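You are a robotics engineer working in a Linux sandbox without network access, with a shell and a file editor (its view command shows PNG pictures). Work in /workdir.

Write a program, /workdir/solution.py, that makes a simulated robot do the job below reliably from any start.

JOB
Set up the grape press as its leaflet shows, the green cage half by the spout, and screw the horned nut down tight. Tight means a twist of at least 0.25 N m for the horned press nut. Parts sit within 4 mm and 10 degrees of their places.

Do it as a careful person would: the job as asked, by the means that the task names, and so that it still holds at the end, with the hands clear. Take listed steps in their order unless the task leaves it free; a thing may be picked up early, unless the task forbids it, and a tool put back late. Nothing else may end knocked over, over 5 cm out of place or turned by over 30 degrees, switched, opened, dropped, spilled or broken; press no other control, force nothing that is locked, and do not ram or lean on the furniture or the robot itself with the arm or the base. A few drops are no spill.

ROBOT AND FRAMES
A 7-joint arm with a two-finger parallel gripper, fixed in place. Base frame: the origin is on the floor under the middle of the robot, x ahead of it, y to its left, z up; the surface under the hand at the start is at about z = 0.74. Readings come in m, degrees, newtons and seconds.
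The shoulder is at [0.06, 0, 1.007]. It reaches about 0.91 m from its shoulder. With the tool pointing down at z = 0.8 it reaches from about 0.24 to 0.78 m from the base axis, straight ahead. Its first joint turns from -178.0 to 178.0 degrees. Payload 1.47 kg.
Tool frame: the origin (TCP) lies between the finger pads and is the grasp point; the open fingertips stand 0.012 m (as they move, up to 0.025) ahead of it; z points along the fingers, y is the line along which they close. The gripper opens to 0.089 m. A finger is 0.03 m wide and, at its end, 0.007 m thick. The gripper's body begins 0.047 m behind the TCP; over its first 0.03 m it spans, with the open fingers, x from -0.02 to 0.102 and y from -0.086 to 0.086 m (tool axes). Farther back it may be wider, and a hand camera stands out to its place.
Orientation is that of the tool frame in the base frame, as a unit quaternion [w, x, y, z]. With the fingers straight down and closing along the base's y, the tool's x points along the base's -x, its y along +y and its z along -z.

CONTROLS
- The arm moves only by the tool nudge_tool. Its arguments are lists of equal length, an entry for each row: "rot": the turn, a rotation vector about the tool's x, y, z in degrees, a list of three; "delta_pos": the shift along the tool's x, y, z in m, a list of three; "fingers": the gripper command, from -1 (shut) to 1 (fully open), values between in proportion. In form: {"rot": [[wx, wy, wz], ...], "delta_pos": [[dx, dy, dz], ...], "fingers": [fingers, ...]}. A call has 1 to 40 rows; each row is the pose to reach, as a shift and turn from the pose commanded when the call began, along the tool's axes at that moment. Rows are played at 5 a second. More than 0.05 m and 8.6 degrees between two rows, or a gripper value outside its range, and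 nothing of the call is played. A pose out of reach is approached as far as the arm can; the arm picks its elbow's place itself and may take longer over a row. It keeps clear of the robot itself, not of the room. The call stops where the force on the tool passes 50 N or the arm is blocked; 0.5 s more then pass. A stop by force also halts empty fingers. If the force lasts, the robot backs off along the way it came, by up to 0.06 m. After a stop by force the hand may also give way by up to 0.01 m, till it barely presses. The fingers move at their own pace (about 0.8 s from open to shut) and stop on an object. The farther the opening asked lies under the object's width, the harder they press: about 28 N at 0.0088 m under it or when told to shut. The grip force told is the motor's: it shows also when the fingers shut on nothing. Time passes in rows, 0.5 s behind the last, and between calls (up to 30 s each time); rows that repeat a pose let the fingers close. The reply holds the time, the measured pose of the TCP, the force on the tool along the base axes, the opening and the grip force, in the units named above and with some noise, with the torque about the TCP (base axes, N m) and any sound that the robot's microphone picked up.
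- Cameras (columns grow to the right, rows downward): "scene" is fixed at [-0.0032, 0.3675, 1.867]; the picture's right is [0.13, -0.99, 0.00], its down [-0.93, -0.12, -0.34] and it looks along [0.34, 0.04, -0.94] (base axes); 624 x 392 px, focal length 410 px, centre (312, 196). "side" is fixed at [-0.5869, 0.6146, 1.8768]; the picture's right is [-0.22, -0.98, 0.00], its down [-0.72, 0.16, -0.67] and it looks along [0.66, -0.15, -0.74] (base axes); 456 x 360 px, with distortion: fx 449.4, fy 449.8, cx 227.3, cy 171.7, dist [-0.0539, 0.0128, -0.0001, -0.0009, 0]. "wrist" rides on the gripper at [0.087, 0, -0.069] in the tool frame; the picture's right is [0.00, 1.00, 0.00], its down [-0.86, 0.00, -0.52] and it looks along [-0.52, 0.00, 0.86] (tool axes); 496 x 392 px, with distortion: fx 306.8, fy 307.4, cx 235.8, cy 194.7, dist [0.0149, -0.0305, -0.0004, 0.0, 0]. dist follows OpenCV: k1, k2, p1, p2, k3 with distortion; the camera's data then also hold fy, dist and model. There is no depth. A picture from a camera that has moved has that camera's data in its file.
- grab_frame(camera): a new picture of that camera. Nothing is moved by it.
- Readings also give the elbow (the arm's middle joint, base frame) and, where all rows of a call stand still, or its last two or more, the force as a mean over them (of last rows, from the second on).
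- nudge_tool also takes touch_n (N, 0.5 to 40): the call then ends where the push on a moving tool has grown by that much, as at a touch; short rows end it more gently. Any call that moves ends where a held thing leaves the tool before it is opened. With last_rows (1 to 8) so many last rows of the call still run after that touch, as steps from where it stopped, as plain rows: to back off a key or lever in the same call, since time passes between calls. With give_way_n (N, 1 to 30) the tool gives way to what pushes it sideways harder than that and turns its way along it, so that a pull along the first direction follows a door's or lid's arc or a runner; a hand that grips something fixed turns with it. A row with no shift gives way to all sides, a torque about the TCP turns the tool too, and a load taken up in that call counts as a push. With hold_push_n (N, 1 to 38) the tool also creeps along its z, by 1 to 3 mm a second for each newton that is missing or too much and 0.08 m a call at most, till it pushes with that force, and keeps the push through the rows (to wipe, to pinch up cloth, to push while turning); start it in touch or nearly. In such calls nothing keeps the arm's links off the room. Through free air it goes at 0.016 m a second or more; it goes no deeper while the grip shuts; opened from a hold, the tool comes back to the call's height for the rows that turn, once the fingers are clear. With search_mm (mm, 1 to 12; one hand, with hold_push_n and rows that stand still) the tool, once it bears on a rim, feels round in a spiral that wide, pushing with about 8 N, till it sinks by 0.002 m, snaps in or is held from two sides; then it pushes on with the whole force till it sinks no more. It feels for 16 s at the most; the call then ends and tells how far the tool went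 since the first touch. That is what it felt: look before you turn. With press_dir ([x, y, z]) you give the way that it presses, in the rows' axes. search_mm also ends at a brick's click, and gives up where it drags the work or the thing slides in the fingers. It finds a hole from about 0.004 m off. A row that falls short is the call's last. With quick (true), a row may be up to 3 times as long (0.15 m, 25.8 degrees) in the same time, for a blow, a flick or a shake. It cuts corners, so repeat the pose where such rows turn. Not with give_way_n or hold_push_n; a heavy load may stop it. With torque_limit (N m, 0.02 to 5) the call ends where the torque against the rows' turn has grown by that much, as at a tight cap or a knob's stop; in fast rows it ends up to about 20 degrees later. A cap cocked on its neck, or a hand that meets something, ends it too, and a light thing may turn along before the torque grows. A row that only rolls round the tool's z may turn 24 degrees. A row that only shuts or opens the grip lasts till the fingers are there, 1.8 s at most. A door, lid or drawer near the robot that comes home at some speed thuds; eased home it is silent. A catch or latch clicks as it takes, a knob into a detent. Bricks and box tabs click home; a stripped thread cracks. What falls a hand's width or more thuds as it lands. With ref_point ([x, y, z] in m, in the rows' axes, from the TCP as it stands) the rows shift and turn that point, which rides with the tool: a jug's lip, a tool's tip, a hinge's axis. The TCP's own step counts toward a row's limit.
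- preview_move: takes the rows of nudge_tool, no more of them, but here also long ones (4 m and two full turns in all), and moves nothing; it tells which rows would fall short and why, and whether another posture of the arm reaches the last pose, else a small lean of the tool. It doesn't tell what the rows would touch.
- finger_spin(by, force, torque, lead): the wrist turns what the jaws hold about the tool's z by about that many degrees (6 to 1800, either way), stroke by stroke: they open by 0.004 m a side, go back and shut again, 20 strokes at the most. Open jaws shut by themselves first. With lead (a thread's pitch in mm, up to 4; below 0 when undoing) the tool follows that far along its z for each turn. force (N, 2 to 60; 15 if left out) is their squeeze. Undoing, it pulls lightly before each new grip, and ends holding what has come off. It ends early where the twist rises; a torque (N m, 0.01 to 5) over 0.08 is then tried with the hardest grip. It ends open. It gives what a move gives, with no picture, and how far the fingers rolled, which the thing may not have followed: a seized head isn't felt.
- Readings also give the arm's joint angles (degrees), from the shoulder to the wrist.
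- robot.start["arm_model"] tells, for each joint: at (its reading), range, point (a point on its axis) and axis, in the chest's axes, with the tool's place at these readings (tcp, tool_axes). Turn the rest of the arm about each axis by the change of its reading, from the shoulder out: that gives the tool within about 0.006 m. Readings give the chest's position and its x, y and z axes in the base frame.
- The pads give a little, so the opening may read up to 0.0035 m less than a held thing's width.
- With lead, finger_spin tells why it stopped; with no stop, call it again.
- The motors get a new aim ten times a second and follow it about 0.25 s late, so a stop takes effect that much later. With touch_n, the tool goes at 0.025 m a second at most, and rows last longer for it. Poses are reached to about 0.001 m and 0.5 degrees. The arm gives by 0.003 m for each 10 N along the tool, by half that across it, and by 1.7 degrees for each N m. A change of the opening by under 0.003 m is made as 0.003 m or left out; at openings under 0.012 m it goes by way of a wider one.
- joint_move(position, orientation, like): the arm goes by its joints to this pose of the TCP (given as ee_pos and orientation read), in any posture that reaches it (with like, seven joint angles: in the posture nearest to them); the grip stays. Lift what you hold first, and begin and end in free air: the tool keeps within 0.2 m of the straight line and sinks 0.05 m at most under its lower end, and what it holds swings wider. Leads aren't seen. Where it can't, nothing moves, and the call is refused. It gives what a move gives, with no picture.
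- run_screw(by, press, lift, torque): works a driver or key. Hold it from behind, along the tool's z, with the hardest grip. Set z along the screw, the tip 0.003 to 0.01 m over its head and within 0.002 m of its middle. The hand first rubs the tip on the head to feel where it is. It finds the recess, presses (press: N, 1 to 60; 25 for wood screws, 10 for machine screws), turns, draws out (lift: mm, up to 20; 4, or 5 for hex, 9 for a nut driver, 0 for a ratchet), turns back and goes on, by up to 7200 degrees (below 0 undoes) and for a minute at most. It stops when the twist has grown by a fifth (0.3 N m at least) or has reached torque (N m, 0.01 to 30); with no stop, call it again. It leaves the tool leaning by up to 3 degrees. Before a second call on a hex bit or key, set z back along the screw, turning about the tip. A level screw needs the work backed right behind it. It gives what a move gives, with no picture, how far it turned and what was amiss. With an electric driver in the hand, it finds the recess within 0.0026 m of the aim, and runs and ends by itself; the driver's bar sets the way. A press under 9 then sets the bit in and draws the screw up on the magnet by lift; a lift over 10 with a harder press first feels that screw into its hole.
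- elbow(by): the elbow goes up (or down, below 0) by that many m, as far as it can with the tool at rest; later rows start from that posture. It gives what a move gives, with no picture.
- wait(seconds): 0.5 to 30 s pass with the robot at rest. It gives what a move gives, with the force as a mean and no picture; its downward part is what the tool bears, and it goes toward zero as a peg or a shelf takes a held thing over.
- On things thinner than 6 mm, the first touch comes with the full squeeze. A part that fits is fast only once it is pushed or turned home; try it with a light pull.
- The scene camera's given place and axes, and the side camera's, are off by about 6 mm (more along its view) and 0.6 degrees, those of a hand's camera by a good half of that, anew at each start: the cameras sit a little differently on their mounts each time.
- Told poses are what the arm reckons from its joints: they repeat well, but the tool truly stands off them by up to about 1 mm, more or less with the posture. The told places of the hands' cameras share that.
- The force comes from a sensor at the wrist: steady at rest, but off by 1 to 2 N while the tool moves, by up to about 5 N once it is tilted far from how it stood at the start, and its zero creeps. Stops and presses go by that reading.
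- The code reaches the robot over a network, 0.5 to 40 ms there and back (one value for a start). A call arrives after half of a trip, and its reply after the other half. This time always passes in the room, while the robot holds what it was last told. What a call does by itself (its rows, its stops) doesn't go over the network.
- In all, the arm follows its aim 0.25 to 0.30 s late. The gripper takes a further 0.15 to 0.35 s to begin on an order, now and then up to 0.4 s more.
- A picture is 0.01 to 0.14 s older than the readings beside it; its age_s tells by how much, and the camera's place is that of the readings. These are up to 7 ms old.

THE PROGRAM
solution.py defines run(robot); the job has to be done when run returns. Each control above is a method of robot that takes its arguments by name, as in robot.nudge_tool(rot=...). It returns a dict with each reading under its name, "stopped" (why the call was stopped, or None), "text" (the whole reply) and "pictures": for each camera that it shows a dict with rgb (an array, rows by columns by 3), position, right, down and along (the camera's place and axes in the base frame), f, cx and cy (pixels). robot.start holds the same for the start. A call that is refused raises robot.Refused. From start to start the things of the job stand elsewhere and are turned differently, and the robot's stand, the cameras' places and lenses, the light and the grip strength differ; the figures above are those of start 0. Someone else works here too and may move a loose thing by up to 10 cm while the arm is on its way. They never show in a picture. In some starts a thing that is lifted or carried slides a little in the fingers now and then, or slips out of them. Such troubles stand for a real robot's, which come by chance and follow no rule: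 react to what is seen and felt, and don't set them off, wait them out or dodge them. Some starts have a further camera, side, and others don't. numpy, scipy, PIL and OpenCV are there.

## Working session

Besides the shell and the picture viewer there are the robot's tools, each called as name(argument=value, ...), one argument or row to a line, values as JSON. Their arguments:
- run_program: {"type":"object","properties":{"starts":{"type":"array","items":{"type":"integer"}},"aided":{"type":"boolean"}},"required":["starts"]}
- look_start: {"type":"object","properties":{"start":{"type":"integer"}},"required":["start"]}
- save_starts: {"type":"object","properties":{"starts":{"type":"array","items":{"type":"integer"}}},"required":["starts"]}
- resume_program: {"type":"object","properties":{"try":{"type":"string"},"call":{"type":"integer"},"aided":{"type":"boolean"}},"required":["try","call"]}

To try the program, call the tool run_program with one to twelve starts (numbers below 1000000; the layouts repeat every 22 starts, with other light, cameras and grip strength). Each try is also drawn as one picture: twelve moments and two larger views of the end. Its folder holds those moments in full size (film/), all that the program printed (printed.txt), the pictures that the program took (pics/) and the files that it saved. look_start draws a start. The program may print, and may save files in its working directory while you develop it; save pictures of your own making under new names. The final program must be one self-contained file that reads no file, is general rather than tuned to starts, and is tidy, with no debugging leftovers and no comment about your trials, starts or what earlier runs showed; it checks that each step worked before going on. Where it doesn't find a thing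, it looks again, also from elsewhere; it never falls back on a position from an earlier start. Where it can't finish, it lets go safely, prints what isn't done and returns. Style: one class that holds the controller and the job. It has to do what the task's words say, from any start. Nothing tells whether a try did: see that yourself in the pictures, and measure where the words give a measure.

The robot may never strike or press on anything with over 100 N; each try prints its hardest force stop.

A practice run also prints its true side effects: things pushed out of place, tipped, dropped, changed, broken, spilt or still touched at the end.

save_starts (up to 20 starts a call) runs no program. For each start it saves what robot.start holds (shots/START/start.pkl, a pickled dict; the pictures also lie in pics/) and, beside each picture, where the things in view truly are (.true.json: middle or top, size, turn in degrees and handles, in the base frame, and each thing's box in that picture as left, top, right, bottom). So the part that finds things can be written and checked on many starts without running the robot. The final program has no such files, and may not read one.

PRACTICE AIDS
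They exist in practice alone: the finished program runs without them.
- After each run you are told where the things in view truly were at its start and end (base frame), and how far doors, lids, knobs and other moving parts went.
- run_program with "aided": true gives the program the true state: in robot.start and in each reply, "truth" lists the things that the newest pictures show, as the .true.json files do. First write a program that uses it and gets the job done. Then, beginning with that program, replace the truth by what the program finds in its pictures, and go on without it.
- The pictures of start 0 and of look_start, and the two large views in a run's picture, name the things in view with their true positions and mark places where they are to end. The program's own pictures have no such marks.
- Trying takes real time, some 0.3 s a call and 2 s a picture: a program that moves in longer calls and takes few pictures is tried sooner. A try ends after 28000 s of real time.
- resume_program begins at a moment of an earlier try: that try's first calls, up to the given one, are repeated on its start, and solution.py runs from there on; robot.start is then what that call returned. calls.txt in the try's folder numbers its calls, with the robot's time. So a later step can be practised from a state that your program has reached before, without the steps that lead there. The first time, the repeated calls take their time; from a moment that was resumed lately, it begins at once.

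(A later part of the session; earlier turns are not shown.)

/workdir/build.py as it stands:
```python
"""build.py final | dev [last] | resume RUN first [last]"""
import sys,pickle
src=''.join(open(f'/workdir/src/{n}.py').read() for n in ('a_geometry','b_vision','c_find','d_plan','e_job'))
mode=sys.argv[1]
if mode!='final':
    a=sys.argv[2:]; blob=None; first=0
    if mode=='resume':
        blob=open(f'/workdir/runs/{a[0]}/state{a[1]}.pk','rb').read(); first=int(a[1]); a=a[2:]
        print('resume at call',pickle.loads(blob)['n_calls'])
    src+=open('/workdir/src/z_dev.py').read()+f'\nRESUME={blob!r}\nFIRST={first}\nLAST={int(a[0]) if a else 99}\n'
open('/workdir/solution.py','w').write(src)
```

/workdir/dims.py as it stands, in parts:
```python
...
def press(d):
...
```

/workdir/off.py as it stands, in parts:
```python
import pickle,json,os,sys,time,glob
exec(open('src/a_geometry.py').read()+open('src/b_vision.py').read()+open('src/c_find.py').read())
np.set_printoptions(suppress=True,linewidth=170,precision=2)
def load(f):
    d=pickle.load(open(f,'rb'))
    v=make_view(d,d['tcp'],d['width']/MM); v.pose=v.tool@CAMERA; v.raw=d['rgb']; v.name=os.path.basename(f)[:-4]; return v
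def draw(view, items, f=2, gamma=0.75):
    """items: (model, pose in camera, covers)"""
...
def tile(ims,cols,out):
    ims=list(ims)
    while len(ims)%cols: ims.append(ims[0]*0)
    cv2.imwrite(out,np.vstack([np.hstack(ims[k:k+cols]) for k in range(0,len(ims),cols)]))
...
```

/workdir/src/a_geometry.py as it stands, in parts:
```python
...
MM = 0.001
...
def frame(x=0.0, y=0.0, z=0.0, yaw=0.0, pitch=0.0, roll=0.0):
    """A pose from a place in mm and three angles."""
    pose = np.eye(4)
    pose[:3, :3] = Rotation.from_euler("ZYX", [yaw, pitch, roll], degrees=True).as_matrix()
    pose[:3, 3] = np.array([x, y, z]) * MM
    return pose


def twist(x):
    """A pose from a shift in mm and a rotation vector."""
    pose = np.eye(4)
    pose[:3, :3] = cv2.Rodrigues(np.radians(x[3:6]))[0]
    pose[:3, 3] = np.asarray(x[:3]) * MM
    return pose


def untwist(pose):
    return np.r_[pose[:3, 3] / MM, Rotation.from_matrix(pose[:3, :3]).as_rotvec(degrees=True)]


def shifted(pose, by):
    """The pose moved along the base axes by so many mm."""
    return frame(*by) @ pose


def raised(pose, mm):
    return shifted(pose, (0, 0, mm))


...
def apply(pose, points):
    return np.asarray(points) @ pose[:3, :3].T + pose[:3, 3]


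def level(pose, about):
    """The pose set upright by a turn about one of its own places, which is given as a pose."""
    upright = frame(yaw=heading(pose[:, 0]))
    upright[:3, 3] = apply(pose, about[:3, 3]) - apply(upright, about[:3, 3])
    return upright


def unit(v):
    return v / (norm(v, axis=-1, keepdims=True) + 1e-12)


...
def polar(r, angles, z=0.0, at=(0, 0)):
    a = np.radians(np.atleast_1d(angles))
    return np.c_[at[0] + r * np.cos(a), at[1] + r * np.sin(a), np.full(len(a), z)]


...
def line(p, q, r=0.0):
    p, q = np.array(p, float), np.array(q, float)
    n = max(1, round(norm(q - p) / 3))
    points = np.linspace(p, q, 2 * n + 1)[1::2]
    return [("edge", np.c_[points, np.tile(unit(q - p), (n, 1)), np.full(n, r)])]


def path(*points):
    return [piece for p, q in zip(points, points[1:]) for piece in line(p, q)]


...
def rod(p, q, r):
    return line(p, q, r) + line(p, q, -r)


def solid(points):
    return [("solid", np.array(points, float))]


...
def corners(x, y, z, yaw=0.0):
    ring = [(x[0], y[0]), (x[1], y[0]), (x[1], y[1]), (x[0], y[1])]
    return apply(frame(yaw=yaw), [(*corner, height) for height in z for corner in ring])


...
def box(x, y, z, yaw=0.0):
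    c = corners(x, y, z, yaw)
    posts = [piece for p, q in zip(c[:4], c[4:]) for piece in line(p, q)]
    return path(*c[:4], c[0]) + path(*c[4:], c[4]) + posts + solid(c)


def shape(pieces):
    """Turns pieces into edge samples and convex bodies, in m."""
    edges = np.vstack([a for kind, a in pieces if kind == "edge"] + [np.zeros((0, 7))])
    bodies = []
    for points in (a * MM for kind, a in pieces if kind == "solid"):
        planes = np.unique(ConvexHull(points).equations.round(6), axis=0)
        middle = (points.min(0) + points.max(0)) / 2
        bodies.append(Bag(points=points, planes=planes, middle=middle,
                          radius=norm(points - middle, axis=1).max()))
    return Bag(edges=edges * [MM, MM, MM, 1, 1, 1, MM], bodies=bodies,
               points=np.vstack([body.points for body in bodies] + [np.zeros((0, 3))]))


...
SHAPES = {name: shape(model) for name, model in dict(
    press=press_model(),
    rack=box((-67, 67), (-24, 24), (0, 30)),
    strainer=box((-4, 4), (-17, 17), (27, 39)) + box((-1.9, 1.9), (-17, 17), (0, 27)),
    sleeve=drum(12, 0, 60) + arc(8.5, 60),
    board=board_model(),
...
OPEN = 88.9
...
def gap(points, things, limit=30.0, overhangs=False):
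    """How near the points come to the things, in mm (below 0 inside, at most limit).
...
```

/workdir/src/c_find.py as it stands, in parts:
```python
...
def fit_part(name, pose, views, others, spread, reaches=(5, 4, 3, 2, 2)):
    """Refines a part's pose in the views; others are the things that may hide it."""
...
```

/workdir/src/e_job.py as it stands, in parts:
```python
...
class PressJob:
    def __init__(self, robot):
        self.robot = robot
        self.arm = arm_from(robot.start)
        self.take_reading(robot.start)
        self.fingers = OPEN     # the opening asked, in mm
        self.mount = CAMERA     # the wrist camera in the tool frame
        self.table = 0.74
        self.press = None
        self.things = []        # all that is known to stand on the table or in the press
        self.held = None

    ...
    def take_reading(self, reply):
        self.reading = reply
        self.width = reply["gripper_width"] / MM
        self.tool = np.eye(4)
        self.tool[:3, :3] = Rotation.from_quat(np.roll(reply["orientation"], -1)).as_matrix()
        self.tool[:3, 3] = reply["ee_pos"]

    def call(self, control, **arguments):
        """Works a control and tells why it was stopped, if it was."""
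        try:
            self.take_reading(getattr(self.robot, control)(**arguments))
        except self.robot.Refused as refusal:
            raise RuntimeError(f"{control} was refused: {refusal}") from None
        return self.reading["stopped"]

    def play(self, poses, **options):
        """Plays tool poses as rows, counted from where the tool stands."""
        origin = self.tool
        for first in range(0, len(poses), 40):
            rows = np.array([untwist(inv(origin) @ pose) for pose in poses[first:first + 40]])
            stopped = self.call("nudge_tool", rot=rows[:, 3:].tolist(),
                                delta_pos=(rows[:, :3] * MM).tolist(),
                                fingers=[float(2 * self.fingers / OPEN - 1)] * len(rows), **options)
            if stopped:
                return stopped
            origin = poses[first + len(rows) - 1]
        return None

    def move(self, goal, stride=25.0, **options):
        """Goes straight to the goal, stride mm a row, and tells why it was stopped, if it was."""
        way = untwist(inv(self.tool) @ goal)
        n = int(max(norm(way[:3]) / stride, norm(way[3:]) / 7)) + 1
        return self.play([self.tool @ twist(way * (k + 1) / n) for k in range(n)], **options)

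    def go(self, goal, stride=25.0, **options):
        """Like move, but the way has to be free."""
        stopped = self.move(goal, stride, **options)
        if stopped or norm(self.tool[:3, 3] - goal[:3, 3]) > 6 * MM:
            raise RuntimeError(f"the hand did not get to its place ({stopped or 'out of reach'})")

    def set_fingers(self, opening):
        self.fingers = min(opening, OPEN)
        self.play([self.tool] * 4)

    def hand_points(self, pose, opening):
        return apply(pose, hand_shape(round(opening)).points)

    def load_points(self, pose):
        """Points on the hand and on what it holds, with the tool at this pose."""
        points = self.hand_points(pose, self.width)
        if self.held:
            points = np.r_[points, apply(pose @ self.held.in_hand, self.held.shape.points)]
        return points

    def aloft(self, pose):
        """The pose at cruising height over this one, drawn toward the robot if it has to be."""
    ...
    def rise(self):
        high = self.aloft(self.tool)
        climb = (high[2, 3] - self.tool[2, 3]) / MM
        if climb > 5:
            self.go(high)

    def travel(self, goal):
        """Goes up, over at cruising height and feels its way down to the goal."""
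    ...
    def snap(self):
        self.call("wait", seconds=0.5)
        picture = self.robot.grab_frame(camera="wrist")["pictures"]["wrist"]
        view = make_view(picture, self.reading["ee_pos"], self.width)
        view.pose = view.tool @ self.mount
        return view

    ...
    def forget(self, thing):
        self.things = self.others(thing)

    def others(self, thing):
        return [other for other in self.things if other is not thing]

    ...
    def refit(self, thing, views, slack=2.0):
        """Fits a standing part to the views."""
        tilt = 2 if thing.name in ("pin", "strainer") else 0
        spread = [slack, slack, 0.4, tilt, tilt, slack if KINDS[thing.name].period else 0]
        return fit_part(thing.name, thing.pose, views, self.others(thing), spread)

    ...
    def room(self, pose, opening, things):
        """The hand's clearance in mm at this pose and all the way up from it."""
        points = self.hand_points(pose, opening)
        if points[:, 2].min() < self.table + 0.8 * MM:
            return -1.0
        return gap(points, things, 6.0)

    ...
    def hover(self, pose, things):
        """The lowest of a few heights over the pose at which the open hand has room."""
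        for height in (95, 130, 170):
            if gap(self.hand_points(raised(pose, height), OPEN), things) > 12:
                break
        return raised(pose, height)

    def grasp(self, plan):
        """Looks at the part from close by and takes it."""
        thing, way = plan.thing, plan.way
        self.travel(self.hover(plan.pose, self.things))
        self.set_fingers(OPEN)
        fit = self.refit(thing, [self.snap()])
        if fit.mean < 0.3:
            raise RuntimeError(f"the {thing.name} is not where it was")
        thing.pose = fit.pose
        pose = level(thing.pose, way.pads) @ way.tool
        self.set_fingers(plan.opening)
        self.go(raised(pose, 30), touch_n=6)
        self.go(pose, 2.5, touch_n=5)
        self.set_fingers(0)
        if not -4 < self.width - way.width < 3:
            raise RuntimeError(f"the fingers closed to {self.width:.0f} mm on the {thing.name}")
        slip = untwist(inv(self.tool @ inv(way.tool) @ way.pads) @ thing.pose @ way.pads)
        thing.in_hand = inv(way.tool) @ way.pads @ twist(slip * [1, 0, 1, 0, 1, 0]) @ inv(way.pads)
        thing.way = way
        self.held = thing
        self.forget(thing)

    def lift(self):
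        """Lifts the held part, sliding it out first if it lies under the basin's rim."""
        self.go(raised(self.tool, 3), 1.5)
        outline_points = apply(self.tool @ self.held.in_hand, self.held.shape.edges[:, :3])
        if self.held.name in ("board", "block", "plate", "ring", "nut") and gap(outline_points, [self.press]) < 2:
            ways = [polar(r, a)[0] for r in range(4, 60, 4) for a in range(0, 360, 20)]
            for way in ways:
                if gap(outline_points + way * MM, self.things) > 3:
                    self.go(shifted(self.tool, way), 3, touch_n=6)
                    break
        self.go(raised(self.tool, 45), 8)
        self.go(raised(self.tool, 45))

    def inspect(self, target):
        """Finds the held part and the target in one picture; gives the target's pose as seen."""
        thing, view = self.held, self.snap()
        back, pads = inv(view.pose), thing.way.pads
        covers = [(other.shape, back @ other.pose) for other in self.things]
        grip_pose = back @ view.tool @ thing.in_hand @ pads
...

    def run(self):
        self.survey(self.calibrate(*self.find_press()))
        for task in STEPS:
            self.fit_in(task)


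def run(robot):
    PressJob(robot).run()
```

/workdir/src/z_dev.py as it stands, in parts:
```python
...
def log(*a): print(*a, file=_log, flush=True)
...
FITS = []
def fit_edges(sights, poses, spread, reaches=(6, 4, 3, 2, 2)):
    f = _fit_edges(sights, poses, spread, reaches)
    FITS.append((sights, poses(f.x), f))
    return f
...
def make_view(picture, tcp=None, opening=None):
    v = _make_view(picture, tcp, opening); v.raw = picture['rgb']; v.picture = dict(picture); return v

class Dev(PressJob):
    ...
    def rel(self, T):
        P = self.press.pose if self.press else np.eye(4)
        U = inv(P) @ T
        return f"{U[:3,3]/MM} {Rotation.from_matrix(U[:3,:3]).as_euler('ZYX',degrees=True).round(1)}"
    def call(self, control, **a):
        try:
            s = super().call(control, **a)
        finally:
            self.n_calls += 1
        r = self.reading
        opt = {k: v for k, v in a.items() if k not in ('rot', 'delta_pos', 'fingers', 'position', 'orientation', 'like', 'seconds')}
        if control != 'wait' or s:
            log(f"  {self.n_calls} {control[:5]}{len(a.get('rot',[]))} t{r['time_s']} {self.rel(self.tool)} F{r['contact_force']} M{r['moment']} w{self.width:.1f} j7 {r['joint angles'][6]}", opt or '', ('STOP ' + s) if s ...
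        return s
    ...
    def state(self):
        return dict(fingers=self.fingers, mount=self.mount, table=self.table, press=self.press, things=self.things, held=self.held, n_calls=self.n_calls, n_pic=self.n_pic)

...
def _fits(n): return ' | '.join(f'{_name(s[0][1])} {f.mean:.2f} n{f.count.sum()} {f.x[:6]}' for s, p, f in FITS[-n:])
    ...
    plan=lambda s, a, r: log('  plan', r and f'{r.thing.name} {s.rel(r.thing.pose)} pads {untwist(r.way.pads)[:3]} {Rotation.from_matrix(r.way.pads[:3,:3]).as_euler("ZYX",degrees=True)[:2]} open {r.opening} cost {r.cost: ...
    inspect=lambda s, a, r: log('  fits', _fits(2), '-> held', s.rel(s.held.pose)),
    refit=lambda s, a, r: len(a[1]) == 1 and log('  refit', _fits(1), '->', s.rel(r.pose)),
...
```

```bash
cd /workdir && grep -v "nudge\|joint" runs/012_start7/log.txt | cut -c1-600
```

```text
EXP (0, 0, 0) 2 0 {} [ 0.8 -0.1  0.1  0.  -0.  -0.1] [ 0.8 -0.   0.1  0.  -0.   0. ]
EXP (0, 0, -5) 3 0 {} [ 0.7  0.1 -0.8  0.  -0.   0. ] [ 0.8  0.1 -0.4  0.  -0.   0. ]
EXP (0, 0, -5) 3 0 {} [ 0.5  0.1  0.1  0.  -0.   0. ] [ 0.5  0.1  0.2  0.  -0.   0. ]
EXP (0, 0, -5) 3 0 {} [ 0.8  0.1 -0.7  0.  -0.   0. ] [ 0.8  0.1 -0.5  0.  -0.   0. ]
EXP (0, 0, -5) 3 0 {} [ 0.4  0.2 -0.   0.  -0.  -0.1] [ 0.6  0.3  0.1  0.  -0.   0. ]
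EXP (0, 0, -5) 8 0 {'touch_n': 5} [ 0.5  0.2 -0.2  0.  -0.   0. ] [ 0.5  0.2 -0.   0.  -0.   0. ]
EXP (0, 0, -5) 8 0 {'touch_n': 5} [ 0.5  0.1 -0.   0.  -0.   0. ] [ 0.6  0.1  0.2  0.  -0.   0. ]
EXP (0, 0, -5) 8 0 {'touch_n': 5} [ 0.6  0.3 -0.1  0.  -0.   0. ] [ 0.6  0.3  0.1  0.  -0.   0. ]
EXP (0, 0, -1) 1 0 {} [ 0.8  0.2  0.1  0.  -0.   0. ] [ 0.8  0.2  0.3  0.  -0.   0. ]
EXP (0, 0, -1) 1 0 {} [ 0.6 -0.   0.1  0.  -0.   0. ] [ 0.7 -0.   0.3  0.  -0.   0. ]
EXP (0, 0, -1) 1 0 {} [ 0.7  0.2  0.2  0.  -0.   0. ] [ 0.8  0.2  0.3  0.  -0.   0. ]
EXP (0.5, 0, 0) 1 0 {} [ 0.2  0.2  0.3  0.  -0.   0. ] [ 0.3  0.2  0.3  0.  -0.   0. ]
EXP (0.5, 0, 0) 1 0 {} [-0.2  0.2  0.3  0.  -0.   0. ] [-0.3  0.2  0.3  0.  -0.   0. ]
EXP (0.5, 0, 0) 1 0 {} [ 0.7 -0.2  0.3  0.  -0.  -0.1] [ 0.6 -0.1  0.2  0.  -0.   0. ]
EXP (0.5, 0, 0) 1 0 {} [ 0.1 -0.1  0.2  0.  -0.   0. ] [ 0.1 -0.1  0.2  0.  -0.   0. ]
EXP (0, 0.5, 0) 1 0 {} [ 0.3  0.7  0.5  0.  -0.  -0.1] [ 0.4  0.8  0.5  0.  -0.   0. ]
EXP (0, 0.5, 0) 1 0 {} [ 0.4  0.3  0.5  0.  -0.   0. ] [ 0.4  0.3  0.5  0.  -0.   0. ]
EXP (0, 0.5, 0) 1 0 {} [ 0.4 -0.2  0.5  0.  -0.   0. ] [ 0.4 -0.2  0.5  0.  -0.   0. ]
EXP (0, 0.5, 0) 1 0 {} [-0.   0.4 -0.1  0.  -0.   0. ] [ 0.1  0.3 -0.   0.  -0.   0. ]
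EXP (0, -0.5, 0) 1 3 {} [ 0.6 -0.   0.3  0.  -0.   0. ] [ 0.6 -0.   0.3  0.  -0.   0. ]
EXP (0, -0.5, 0) 1 3 {} [ 0.6  0.5  0.3  0.  -0.   0. ] [ 0.6  0.5  0.3  0.  -0.   0. ]
EXP (0, -0.5, 0) 1 3 {} [ 0.6  1.   0.3  0.  -0.   0. ] [ 0.6  1.   0.3  0.  -0.   0. ]
EXP (0, -0.5, 0) 1 3 {} [ 0.2 -0.   0.3  0.  -0.   0. ] [ 0.2 -0.   0.3  0.  -0.   0. ]
EXP (0, 0, -5) 3 4 {} [ 0.4 -0.1  0.5  0.  -0.   0. ] [ 0.4 -0.1  0.4  0.  -0.   0. ]
EXP (0, 0, -5) 3 4 {} [ 0.4 -0.  -0.5  0.  -0.   0. ] [ 0.4 -0.  -0.5  0.  -0.   0. ]
EXP (0, 0, -5) 3 4 {} [ 0.4 -0.   0.2  0.  -0.   0. ] [ 0.4 -0.   0.2  0.  -0.   0. ]
EXP (0, 0, 40) 3 0 {} [ 0.1  0.3  0.2  0.  -0.   0. ] [ 0.3  0.2  0.2  0.  -0.   0. ]
EXP (0, 0, -40) 3 0 {} [ 0.5 -0.1  0.1  0.  -0.  -0.1] [ 0.3 -0.   0.2  0.  -0.   0. ]
EXP (0, 0, 40) 3 5 {} [ 0.4 -0.  -0.   0.  -0.   0. ] [ 0.4 -0.  -0.   0.  -0.  -0.1]
EXP (0, 0, -40) 12 5 {} [ 0.4  0.1  0.1  0.  -0.   0. ] [ 0.4  0.1 -0.   0.  -0.   0. ]
time_s: 143.4
ee_pos: [0.4137, -0.0001, 0.8871]
orientation: [0.0, 0.708, -0.707, 0.0]
contact_force: [-0.2, 0.0, 0.2]
mean force: [-0.21, 0.05, 0.17]
moment: [0.01, -0.02, -0.01]
gripper_width: 0.0889
grip_force: 0.1
elbow: [0.0301, 0.0029, 1.303]
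chest position: [0.0003, 0.0001, 1.0068]
chest axes: [[1.0, 0.0, 0.0], [0.0, 1.0, 0.0], [0.0, 0.0, 1.0]]
time_s: 155.2
ee_pos: [0.4142, 0.0001, 0.788]
orientation: [-0.003, 0.708, -0.706, 0.002]
contact_force: [-0.2, 0.3, 0.4]
moment: [-0.04, -0.07, -0.02]
gripper_width: 0.0889
grip_force: 0.1
elbow: [0.1078, 0.0001, 1.301]
chest position: [0.0003, 0.0001, 1.0068]
chest axes: [[1.0, 0.0, 0.0], [0.0, 1.0, 0.0], [0.0, 0.0, 1.0]]
stopped in row 13: the force on the tool changed by as much as was asked; the commanded pose now lies on the row's line, as far along as the tool got
```

```bash
cd /workdir && cat >> off.py <<'E'
def loadp(f):
    d=pickle.load(open(f,'rb'))
    v=make_view(d,d['tcp'],d['width']/MM); v.pose=v.tool@d['mount']; v.raw=d['rgb']; v.name=os.path.basename(f)[:-4]; v.d=d
    v.things=[Bag(name=n,pose=p,shape=SHAPES[n]) for n,p in d['things'] if n in SHAPES]
    return v
def crop(im,f,x0,y0,x1,y1): return im[y0*f:y1*f,x0*f:x1*f]
E
python3 - <<'E'
exec(open('/workdir/off.py').read())
ims=[]
for k,b in ((15,(200,95,270,215)),(16,(200,185,270,325)),(17,(200,185,270,325))):
    v=loadp(f'runs/011_start7/p0{k}.pkl')
    im=crop(draw(v,[],6,0.6),6,b[0],b[1],b[2],b[1]+140)
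    ims.append(im)
tile(ims,3,'v/a.png')
E
```

```text
(no output)
```

View /workdir/v/a.png

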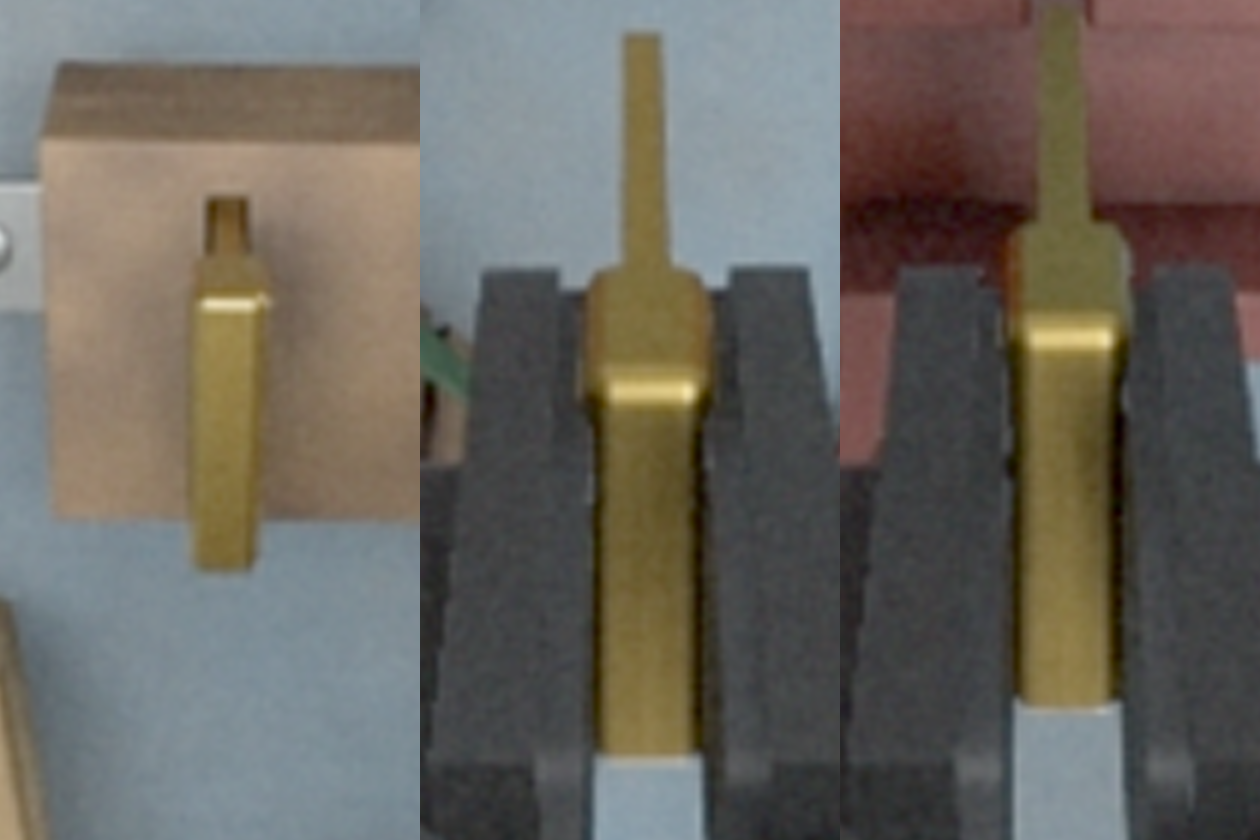

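```bash
cd /workdir && python3 - <<'E'
import re
s=open('src/a_geometry.py').read()
s=s.replace('''def shape(pieces):''','''def rounded_box(x, y, z, r):
    c = corners(*[(low + r, high - r) for low, high in (x, y, z)])
    pairs = [(k, k + 4) for k in range(4)] + [(k, k // 4 * 4 + (k + 1) % 4) for k in range(8)]
    bulges = unit(np.mgrid[-1:2, -1:2, -1:2].reshape(3, -1).T) * r
    return [piece for i, j in pairs for piece in rod(c[i], c[j], r)] + solid(np.vstack(c[:, None] + bulges))


def shape(pieces):''')
open('src/a_geometry.py','w').write(s)
E
python3 - <<'E'
exec(open('/workdir/off.py').read())
V=[loadp(f'runs/011_start7/p0{k}.pkl') for k in (15,16,17)]
def model(p): return shape(rounded_box((-4,4),(-17,17),(p[0],39),p[1])+box((-p[2],p[2]),(-p[3],p[3]),(0,p[0])))
def ev(p,show=False):
    m=model(p); out=[];ims=[]
    for i,v in enumerate(V):
        back=inv(v.pose)
        if i==0: T=[t for t in v.things if t.name=='strainer'][0].pose; cov=[(t.shape,back@t.pose) for t in v.things if t.name=='rack']; sp=[2,2,.3,1,1,1]
        else: T=v.tool@V[1].d['held'][1]@frame(0,0,-3*(i==2)); cov=[]; sp=[1,2,2,1,1,1]
        f=fit_edges([(v,m,cov)],lambda x:[back@T@twist(x)],sp,(6,4,3,2,2))
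        out.append(f.mean)
        if show: print(f.x,f.mean); ims.append(crop(draw(v,[(m,back@T@twist(f.x),cov)],6,.6),6,200,95 if i==0 else 185,270,235 if i==0 else 325))
    if show: tile(ims,3,'v/a.png')
    return np.mean(out)
p=[27,1.5,1.5,17]
for it in range(2):
  for i,vals in enumerate(([26,26.5,27,27.5,28,29],[1,1.5,2,2.5],[1.3,1.4,1.5,1.6,1.75],[16,16.5,17])):
    sc=[ev(p[:i]+[a]+p[i+1:]) for a in vals]; print(i,np.round(sc,2)); p[i]=vals[int(np.argmax(sc))]
print(p); ev(p,True)
E
```

```text
0 [0.59 0.58 0.56 0.57 0.59 0.57]
1 [0.52 0.59 0.6  0.59]
2 [0.48 0.55 0.6  0.61 0.57]
3 [0.6  0.59 0.61]
0 [0.61 0.62 0.61 0.61 0.61 0.59]
1 [0.57 0.57 0.62 0.62]
2 [0.48 0.57 0.6  0.62 0.55]
3 [0.61 0.61 0.62]
[26.5, 2.5, 1.6, 17]
[ 0.93 -0.46  0.    0.06  0.17  0.16] 0.3907332420349121
[ 0.07  0.11 -0.17 -0.01 -0.13 -0.1 ] 0.9019256830215454
[-0.18  0.69 -0.57 -0.04  0.09 -0.06] 0.5626498460769653
```

View /workdir/v/a.png

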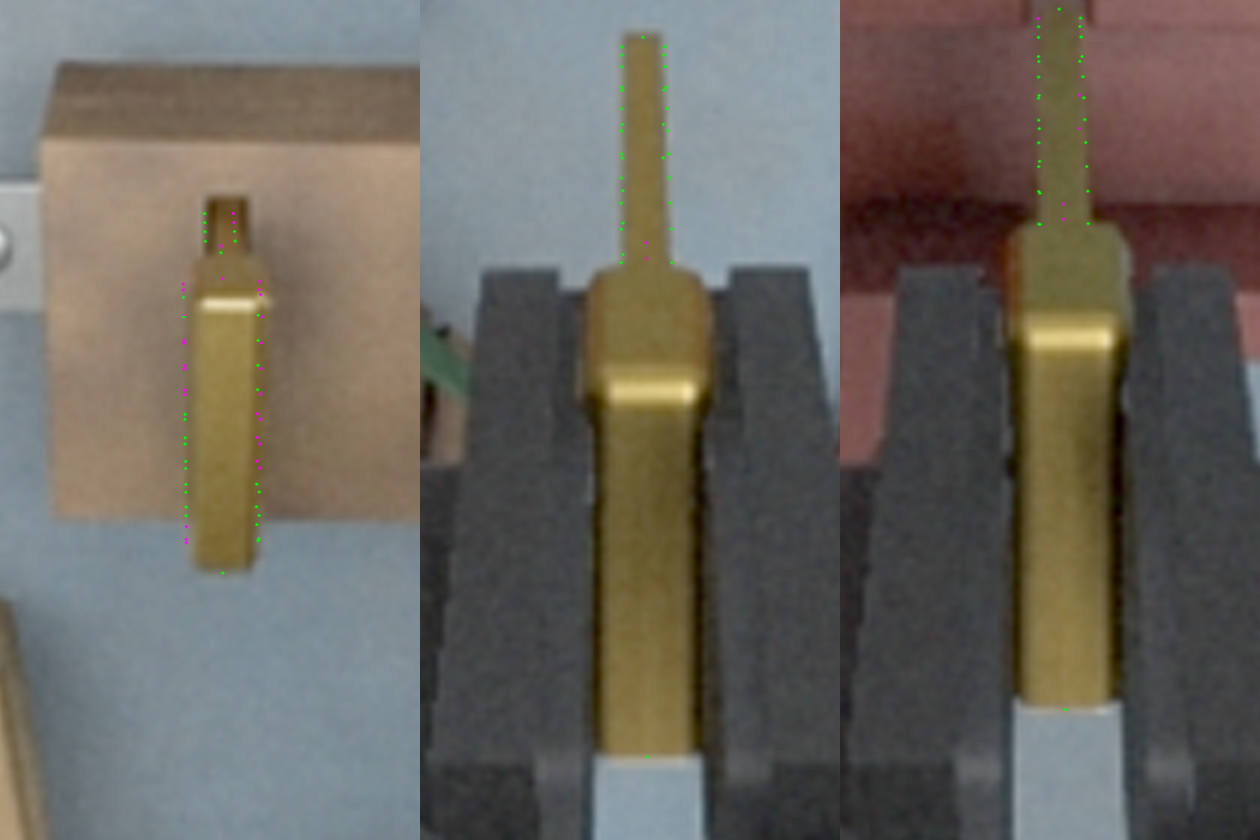

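```bash
cd /workdir && python3 - <<'E'
s=open('src/a_geometry.py').read()
s=s.replace("n = max(1, round(norm(q - p) / 3))","n = max(3, round(norm(q - p) / 3))")
s=s.replace("strainer=box((-4, 4), (-17, 17), (27, 39)) + box((-1.9, 1.9), (-17, 17), (0, 27)),",
"strainer=rounded_box((-4, 4), (-17, 17), (27, 39), 2) + box((-1.55, 1.55), (-17, 17), (0, 30)),")
open('src/a_geometry.py','w').write(s)
s=open('src/e_job.py').read()
s=s.replace('''        self.take_reading(robot.start)
''','''        self.take_reading(robot.start)
        self.aim = self.tool    # the pose last commanded
''')
old=s[s.index('    def play(self'):s.index('    def hand_points')]
new='''    def play(self, poses, **options):
        """Plays tool poses as the rows of one call and tells why it was stopped, if it was."""
        rows = np.array([untwist(inv(self.aim) @ pose) for pose in poses])
        stopped = self.call("nudge_tool", rot=rows[:, 3:].tolist(), delta_pos=(rows[:, :3] * MM).tolist(),
                            fingers=[float(2 * self.fingers / OPEN - 1)] * len(rows), **options)
        if stopped or "hold_push_n" in options:
            line = np.linspace(0, 1, 400)[:, None] * rows[-1]
            reached = line[norm(line - untwist(inv(self.aim) @ self.tool), axis=1).argmin()]
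            poses = [self.aim @ twist(reached)]
        self.aim = poses[-1] if norm(untwist(inv(poses[-1]) @ self.tool)) < 4 else self.tool
        return stopped

    def move(self, goal, stride=25.0, **options):
        """Goes straight to the goal, stride mm a row, and tells why it was stopped, if it was."""
        start, way = self.aim, untwist(inv(self.aim) @ goal)
        n = int(max(norm(way[:3]) / stride, norm(way[3:]) / 7)) + 1
        poses = [start @ twist(way * (k + 1) / n) for k in range(n)]
        for first in range(0, n, 40):
            stopped = self.play(poses[first:first + 40], **options)
            if stopped:
                return stopped
        return None

    def go(self, goal, stride=25.0, **options):
        """Like move, but the way has to be free."""
        stopped = self.move(goal, stride, **options)
        if stopped or norm(self.tool[:3, 3] - goal[:3, 3]) > 6 * MM:
            raise RuntimeError(f"the hand did not get to its place ({stopped or 'out of reach'})")

    def trimmed(self, goal):
        """The pose to command so that the tool, which stands a little off its aim, meets the goal."""
        return shifted(goal, (self.aim - self.tool)[:3, 3] / MM * (1, 1, 0))

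    def set_fingers(self, opening):
        self.fingers = min(opening, OPEN)
        self.play([self.aim] * 4)

'''
s=s.replace(old,new)
s=s.replace('''        high = self.aloft(self.tool)
        climb = (high[2, 3] - self.tool[2, 3]) / MM''','''        high = self.aloft(self.aim)
        climb = (high[2, 3] - self.aim[2, 3]) / MM''')
s=s.replace('''        if stopped:
            raise RuntimeError(f"the arm was stopped on its way ({stopped})")
''','''        self.aim = self.tool if stopped else high
        if stopped:
            raise RuntimeError(f"the arm was stopped on its way ({stopped})")
''')
old=s[s.index('    def grasp(self'):s.index('    def run(self')]
new='''    def grasp(self, plan):
        """Looks at the part from close by and takes it."""
        thing, way = plan.thing, plan.way
        self.travel(self.hover(plan.pose, self.things))
        self.set_fingers(OPEN)
        fit = self.refit(thing, [self.snap()])
        if fit.mean < 0.3:
            raise RuntimeError(f"the {thing.name} is not where it was")
        thing.pose = fit.pose
        pose = level(thing.pose, way.pads) @ way.tool
        self.set_fingers(plan.opening)
        self.go(raised(pose, 30), touch_n=6)
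        self.go(self.trimmed(pose), 2.5, touch_n=5)
        self.set_fingers(0)
        if not -4 < self.width - way.width < 3:
            raise RuntimeError(f"the fingers closed to {self.width:.0f} mm on the {thing.name}")
        slip = untwist(inv(self.tool @ inv(way.tool) @ way.pads) @ thing.pose @ way.pads)
        thing.in_hand = inv(way.tool) @ way.pads @ twist(slip * [1, 0, 1, 0, 1, 0]) @ inv(way.pads)
        thing.way = way
        self.held = thing
        self.forget(thing)

    def lift(self):
        """Lifts the held part, sliding it out first if it lies under the basin's rim."""
        self.go(raised(self.aim, 3), 1.5)
        outline_points = apply(self.tool @ self.held.in_hand, self.held.shape.edges[:, :3])
        if self.held.name in ("board", "block", "plate", "ring", "nut") and gap(outline_points, [self.press]) < 2:
            ways = [polar(r, a)[0] for r in range(4, 60, 4) for a in range(0, 360, 20)]
            for way in ways:
                if gap(outline_points + way * MM, self.things) > 3:
                    self.go(shifted(self.aim, way), 3, touch_n=6)
                    break
        self.go(raised(self.aim, 45), 8)
        self.go(raised(self.aim, 45))

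    def inspect(self, target):
        """Finds the held part and the target in one picture; gives the target's pose as seen."""
        thing, view = self.held, self.snap()
        back, pads = inv(view.pose), thing.way.pads
        covers = [(other.shape, back @ other.pose) for other in self.things]
        fits = []
        for slid in (0, 2.5, 5, 8):
            held = raised(view.tool @ thing.in_hand @ pads, -slid)
            fit = fit_edges([(view, thing.shape, covers)], lambda x: [back @ held @ twist(x) @ inv(pads)],
                            [1, 0.5, 1.5, 0.7, 1.5, 0.7], (6, 4, 3, 2, 2))
            fits.append((fit.mean - 0.03 * bool(slid), held @ twist(fit.x) @ inv(pads)))
        thing.pose = max(fits, key=lambda fit: fit[0])[1]
        thing.in_hand = inv(view.tool) @ thing.pose
        return fit_part(target.name, target.pose, [view], self.others(target) + [thing],
                        [0.7, 0.7, 0.4, 0, 0, 0], (3, 2, 2)).pose

    def put(self, task, seat):
        """Brings the held part over its seat, lines it up by sight and sets it in."""
        thing = self.held
        local = inv(self.press.pose) @ seat
        self.travel(self.aloft(raised(seat, task.entry + 10) @ frame(task.aside) @ inv(thing.in_hand)))
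        self.inspect(self.press)
        self.go(raised(seat, task.entry + 10) @ frame(task.aside) @ inv(thing.in_hand), touch_n=6)
        seat = self.inspect(self.press) @ local
        goal = seat @ inv(thing.in_hand)
        start = seat @ frame(task.aside) @ inv(thing.in_hand)
        self.go(self.trimmed(raised(start, task.entry + 4)), 1.5)
        if task.aside:
            self.go(self.trimmed(raised(goal, 4)), 1.5, touch_n=5)
        goal = self.trimmed(goal)
        if task.entry:
            self.move(raised(goal, task.entry - 6), 0.7, touch_n=5)
            self.move(raised(goal, 5), 3, touch_n=8)
        self.move(raised(goal, -3), 0.6, touch_n=3)
        self.inspect(self.press)
        if thing.pose[2, 3] - seat[2, 3] > 2.5 * MM:
            raise RuntimeError(f"the {thing.name} did not go down to its seat")

    def release(self):
        thing, self.held = self.held, None
        thing.pose = self.tool @ thing.in_hand
        play = max((min(self.room(self.tool, thing.way.width + 2 * play, self.things), play), play)
                   for play in (2, 3.5, 6))[1]
        self.set_fingers(thing.way.width + 2 * play)
        self.things.append(thing)
        start = self.aim
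        self.go(raised(start, 25), 5)
        self.go(self.hover(start, self.things))
        self.set_fingers(OPEN)
        return thing

    def fit_in(self, task):
        plan = self.plan(task)
        if plan is None:
            raise RuntimeError(f"no way was found to take the {task.name}")
        self.grasp(plan)
        self.lift()
        self.put(task, plan.seat)
        thing = self.release()
        thing.loose = False
        thing.pose = level(thing.pose, thing.way.pads)
        thing.pose[2, 3] = plan.seat[2, 3]
        thing.pose = self.refit(thing, [self.snap()]).pose

'''
s=s.replace(old,new)
open('src/e_job.py','w').write(s)
s=open('src/z_dev.py').read()
s=s.replace("held=self.held, n_calls","held=self.held, aim=self.aim, n_calls")
s=s.replace("inspect=lambda s, a, r: log('  fits', _fits(2),","inspect=lambda s, a, r: log('  fits', np.array([f.mean for _,_,f in FITS[-5:-1]]), _fits(1), 'inhand', untwist(inv(inv(s.held.way.tool)@s.held.way.pads)@s.held.in_hand@s.held.way.pads).round(1),")
s=s.replace('''F{r['contact_force']} M{r['moment']} w{self.width:.1f} j7 {r['joint angles'][6]}", opt or '', ('STOP ' + s) if s else '')''','''F{r['contact_force']} w{self.width:.1f}", *[f'{k}={v}' for k, v in opt.items()], ('STOP ' + s[:60]) if s else '')''')
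s=s.replace('''        if control != 'wait' or s:''','''        if (control != 'wait' and (self.fingers < OPEN or control != 'joint_move')) or s:''')
s=s.replace("return f\"{U[:3,3]/MM} {Rotation.from_matrix(U[:3,:3]).as_euler('ZYX',degrees=True).round(1)}\"","return '[%.1f %.1f %.1f|%.1f %.1f %.1f]' % (*(U[:3,3]/MM), *Rotation.from_matrix(U[:3,:3]).as_euler('ZYX',degrees=True))")
open('src/z_dev.py','w').write(s)
E
python3 build.py dev 16
```

```text
(no output)
```

run_program(
  starts=[0],
)

```text
start 0: the program ran to its end; ended at 197 s after 91 calls; force stops 0; side effects: wj sleeve is still touched; picture: runs/013_start0/film.png
truly, at the start (base frame, m): black-banded cage half middle [0.285, 0.693, 0.781], turned -76.0 degrees; green-banded cage half middle [0.151, 0.603, 0.781], turned -45.0 degrees; half-moon board middle [0.539, 0.393, 0.756], turned -65.0 degrees; half-moon board middle [0.719, 0.216, 0.756], turned -58.0 degrees; press block middle [0.436, 0.305, 0.752], turned 73.0 degrees; press block middle [0.489, 0.25, 0.752], turned 43.0 degrees; press block middle [0.544, 0.226, 0.752], turned 39.0 degrees; press block middle [0.564, 0.179, 0.752], turned 48.0 degrees; press block middle [0.606, 0.136, 0.752], turned 39.0 degrees; press block middle [0.666, 0.088, 0.752], turned 68.0 degrees; spindle sleeve middle [0.263, 0.254, 0.77], turned -52.0 degrees; red pressure plate middle [0.11, 0.519, 0.75], turned -48.0 degrees; brass thrust ring middle [0.198, 0.416, 0.744], turned -34.0 degrees; cage pin middle [0.428, 0.144, 0.779], turned -45.0 degrees; cage pin middle [0.459, 0.114, 0.779], turned -45.0 degrees; brass spout strainer middle [0.495, 0.078, 0.775], turned 45.0 degrees
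truly, at the end (base frame, m): black-banded cage half middle [0.285, 0.693, 0.781], turned -76.0 degrees; green-banded cage half middle [0.151, 0.603, 0.781], turned -45.0 degrees; half-moon board middle [0.539, 0.393, 0.756], turned -65.0 degrees; half-moon board middle [0.719, 0.216, 0.756], turned -58.0 degrees; press block middle [0.436, 0.305, 0.752], turned 73.0 degrees; press block middle [0.489, 0.25, 0.752], turned 43.0 degrees; press block middle [0.544, 0.226, 0.752], turned 39.0 degrees; press block middle [0.564, 0.179, 0.752], turned 48.0 degrees; press block middle [0.606, 0.136, 0.752], turned 39.0 degrees; press block middle [0.666, 0.088, 0.752], turned 68.0 degrees; spindle sleeve middle [0.371, 0.44, 0.968], turned -37.0 degrees; red pressure plate middle [0.11, 0.519, 0.75], turned -48.0 degrees; brass thrust ring middle [0.198, 0.416, 0.744], turned -34.0 degrees; cage pin middle [0.428, 0.144, 0.779], turned -45.0 degrees; cage pin middle [0.459, 0.114, 0.779], turned -45.0 degrees; brass spout strainer middle [0.291, 0.362, 0.795], turned -45.0 degrees
failed: the hand did not get to its place (out of reach)
```

```bash
cd /workdir && cat > lg.sh <<'E'
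#!/bin/bash
# lg.sh RUN [from-step] [to-step]
awk -v a="=== step ${2:-0} " -v b="=== step ${3:-999} " 'index($0,a)==1{p=1} index($0,b)==1{p=0} p' /workdir/runs/$1/log.txt | grep -v "  pic\|^> \(plan\|lift\|grasp\|release\|put\)" | cut -c1-${W:-190}
E
chmod +x lg.sh; ./lg.sh 013_start0
```

```text
=== step 0 after call 42
> fit_in strainer in the spout
  plan strainer [175.0 345.4 16.0|-90.6 0.4 0.4] pads [ 0.  0. 33.] [90.  0.] open 22 cost 2.4 seat [118.0 -0.0 36.2|180.0 0.0 0.0]
  44 nudge4 t104.7 [175.4 344.7 158.7|-0.7 -0.4 -179.6] F[-0.1, 0.1, -0.2] w88.9 touch_n=10 
  45 nudge4 t106.1 [175.1 344.8 158.9|-0.7 -0.4 -179.6] F[0.1, 0.1, -0.2] w88.9 
  refit strainer 0.35 n74 [ 0.12  0.33 -0.01 -0.12  0.29 -0.86] -> [175.4 345.3 16.0|-91.5 0.7 0.3]
  48 nudge4 t109.5 [175.1 344.8 158.9|-0.7 -0.4 -179.6] F[-0.1, 0.1, -0.3] w21.8 
  49 nudge3 t112.7 [175.6 344.9 93.7|-1.6 -0.3 -180.0] F[0.0, 0.2, -0.3] w21.8 touch_n=6 
  50 nudge13 t115.8 [174.9 344.9 63.3|-1.6 -0.3 -180.0] F[0.2, 0.1, -0.4] w21.8 touch_n=5 
  51 nudge4 t117.8 [174.8 345.2 63.5|-1.5 -0.1 -179.9] F[1.0, -1.0, -0.3] w8.2 
  52 nudge3 t118.9 [175.0 345.1 66.5|-1.5 -0.3 -180.0] F[0.3, 0.1, -0.6] w8.2 
  53 nudge6 t120.7 [174.4 344.7 111.5|-1.6 -0.3 -180.0] F[-0.1, 0.1, -0.8] w8.2 
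  54 nudge2 t121.8 [174.6 344.6 157.0|-1.6 -0.3 -180.0] F[-0.1, 0.3, -1.0] w8.2 
  55 nudge6 t123.5 [174.7 344.7 281.9|-1.5 -0.2 179.9] F[0.0, 0.3, -0.8] w8.2 
  56 joint0 t128.6 [117.9 0.1 282.6|-90.1 0.3 -179.9] F[-0.2, 0.0, -0.7] w8.2 
  fits [0.85 0.79 0.69 0.55] press 0.75 n706 [ 0.02 -0.29  0.08  0.    0.    0.  ] inhand [ 0.3 -0.  -0.6 -0.  -0.1  0. ] -> held [118.0 0.2 235.4|179.8 0.1 -0.2]
  59 nudge7 t137.3 [118.1 0.1 108.4|-89.7 -0.1 -180.0] F[0.0, 0.2, -0.6] w8.2 touch_n=6 
  fits [0.54 0.47 0.37 0.33] press 0.60 n288 [ 0.18 -0.18  0.35  0.    0.    0.  ] inhand [ 0.4 -0.  -0.7  0.1 -0.1  0.1] -> held [118.1 -0.5 61.4|-179.9 0.1 0.1]
  62 nudge4 t139.8 [117.5 0.4 103.1|-89.7 -0.0 179.9] F[-0.1, 0.3, -0.6] w8.2 
  63 nudge15 t143.4 [119.0 0.2 93.3|-89.7 -0.0 179.9] F[-0.1, 0.3, -0.5] w8.2 touch_n=5 
  64 nudge2 t144.3 [118.9 0.6 88.3|-89.7 -0.1 -180.0] F[0.2, 0.7, -0.7] w8.2 touch_n=8 
  65 nudge14 t147.3 [118.9 0.4 83.6|-89.7 -0.1 -180.0] F[-0.1, 0.2, 0.2] w8.2 touch_n=3 STOP stopped in row 12: the force on the tool changed by as much 
  fits [0.54 0.51 0.31 0.25] press 0.61 n169 [0.24 0.12 0.36 0.   0.   0.  ] inhand [ 0.6  0.  -0.7  0.1 -0.2  0.2] -> held [118.9 -0.3 36.4|-179.9 0.1 0.0]
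  68 nudge4 t150.3 [118.9 0.4 83.6|-89.7 -0.1 -180.0] F[-0.2, 0.1, -0.3] w19.5 
  69 nudge6 t152.0 [119.1 0.5 108.7|-89.7 -0.0 179.9] F[-0.2, 0.2, -0.7] w19.5 
  70 nudge3 t153.2 [119.1 0.1 178.6|-89.7 -0.0 179.9] F[0.0, -0.2, -0.6] w19.5 
  71 nudge4 t155.3 [118.7 0.4 178.6|-89.7 -0.0 179.9] F[0.1, 0.2, -0.4] w88.9 
  refit strainer 0.38 n74 [ 0.58  0.43 -0.01 -0.2   0.68  0.42] -> [118.2 -0.7 36.2|-179.5 0.7 -0.2]
=== step 1 after call 73
> fit_in sleeve on the spindle
  plan sleeve [214.5 56.5 -0.1|134.9 0.0 0.0] pads [ 0.  0. 50.] [45. 28.] open 38 cost 3.0 seat [-0.0 -0.0 36.2|150.0 0.0 0.0]
  (plan took 8.5s cpu)
  74 nudge3 t166.1 [118.6 0.4 247.2|-89.7 -0.2 179.8] F[0.1, 0.4, -0.5] w88.9 
  76 nudge4 t172.9 [203.7 56.5 156.8|-179.9 28.2 -179.9] F[0.1, 0.4, -0.5] w88.9 touch_n=10 
  77 nudge4 t174.2 [203.6 56.4 157.1|-179.9 28.1 -180.0] F[0.0, 0.3, -0.5] w88.9 
  refit sleeve 0.83 n97 [-0.12 -0.07 -0.17  0.    0.    0.  ] -> [214.6 56.4 -0.2|134.9 0.0 0.0]
  80 nudge4 t177.4 [203.6 56.4 157.1|-179.9 28.1 -180.0] F[0.0, 0.3, -0.6] w38.2 
  81 nudge3 t180.6 [204.0 56.8 92.1|-179.9 28.2 -179.9] F[-0.1, 0.2, -0.5] w38.2 touch_n=6 
  82 nudge13 t183.8 [203.2 56.5 62.4|-179.9 28.1 -180.0] F[-0.2, 0.5, -0.6] w38.2 touch_n=5 
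  83 nudge4 t185.5 [203.1 56.6 62.4|-179.9 28.1 -180.0] F[0.1, 0.6, -0.7] w23.8 
  84 nudge3 t186.7 [203.3 56.7 64.3|-179.9 28.1 -180.0] F[0.0, 0.4, -1.4] w23.8 
  85 nudge6 t188.4 [203.0 56.1 110.1|-179.9 28.1 -180.0] F[0.0, 0.5, -1.5] w23.8 
  86 nudge2 t189.4 [203.6 56.3 155.5|-179.9 28.1 -180.0] F[0.0, 0.4, -1.5] w23.8 
  87 nudge6 t191.1 [203.8 56.1 297.2|-180.0 28.2 -180.0] F[0.0, 0.5, -1.6] w23.8 
  88 joint0 t193.1 [28.3 3.4 297.7|-164.8 28.1 -179.8] F[-0.1, 0.3, -1.5] w23.8 
  fits [0.69 0.47 0.25 0.24] press 0.81 n244 [-0.21 -0.4  -0.1   0.    0.    0.  ] inhand [-0.7 -0.   0.2  0.1  0.4 -0. ] -> held [39.4 6.6 235.3|149.9 -0.1 0.5]
  91 nudge3 t196.7 [-3.7 -1.8 260.3|-165.2 28.3 179.8] F[-0.1, 0.4, -1.4] w23.8 touch_n=6 
! put: the hand did not get to its place (out of reach)
! fit_in: the hand did not get to its place (out of reach)
```

```bash
cd /workdir && grep -n "pic" runs/013_start0/log.txt | tail -9 | tr '\n' ' '; python3 - <<'E'
import cv2,numpy as np
a=[cv2.imread(f'/workdir/runs/013_start0/p0{k}.jpg') for k in (15,18,19,21)]
cr=[cv2.resize(x[y:y+300,380:580],None,fx=2,fy=2,interpolation=cv2.INTER_CUBIC) for x,y in zip(a,(150,360,150,330))]
cv2.imwrite('/workdir/v/a.png',np.hstack(cr))
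E
```

```text
16:  pic 13 17:  pic 14 47:  pic 15 60:  pic 16 63:  pic 17 69:  pic 18 76:  pic 19 87:  pic 20 100:  pic 21 
```

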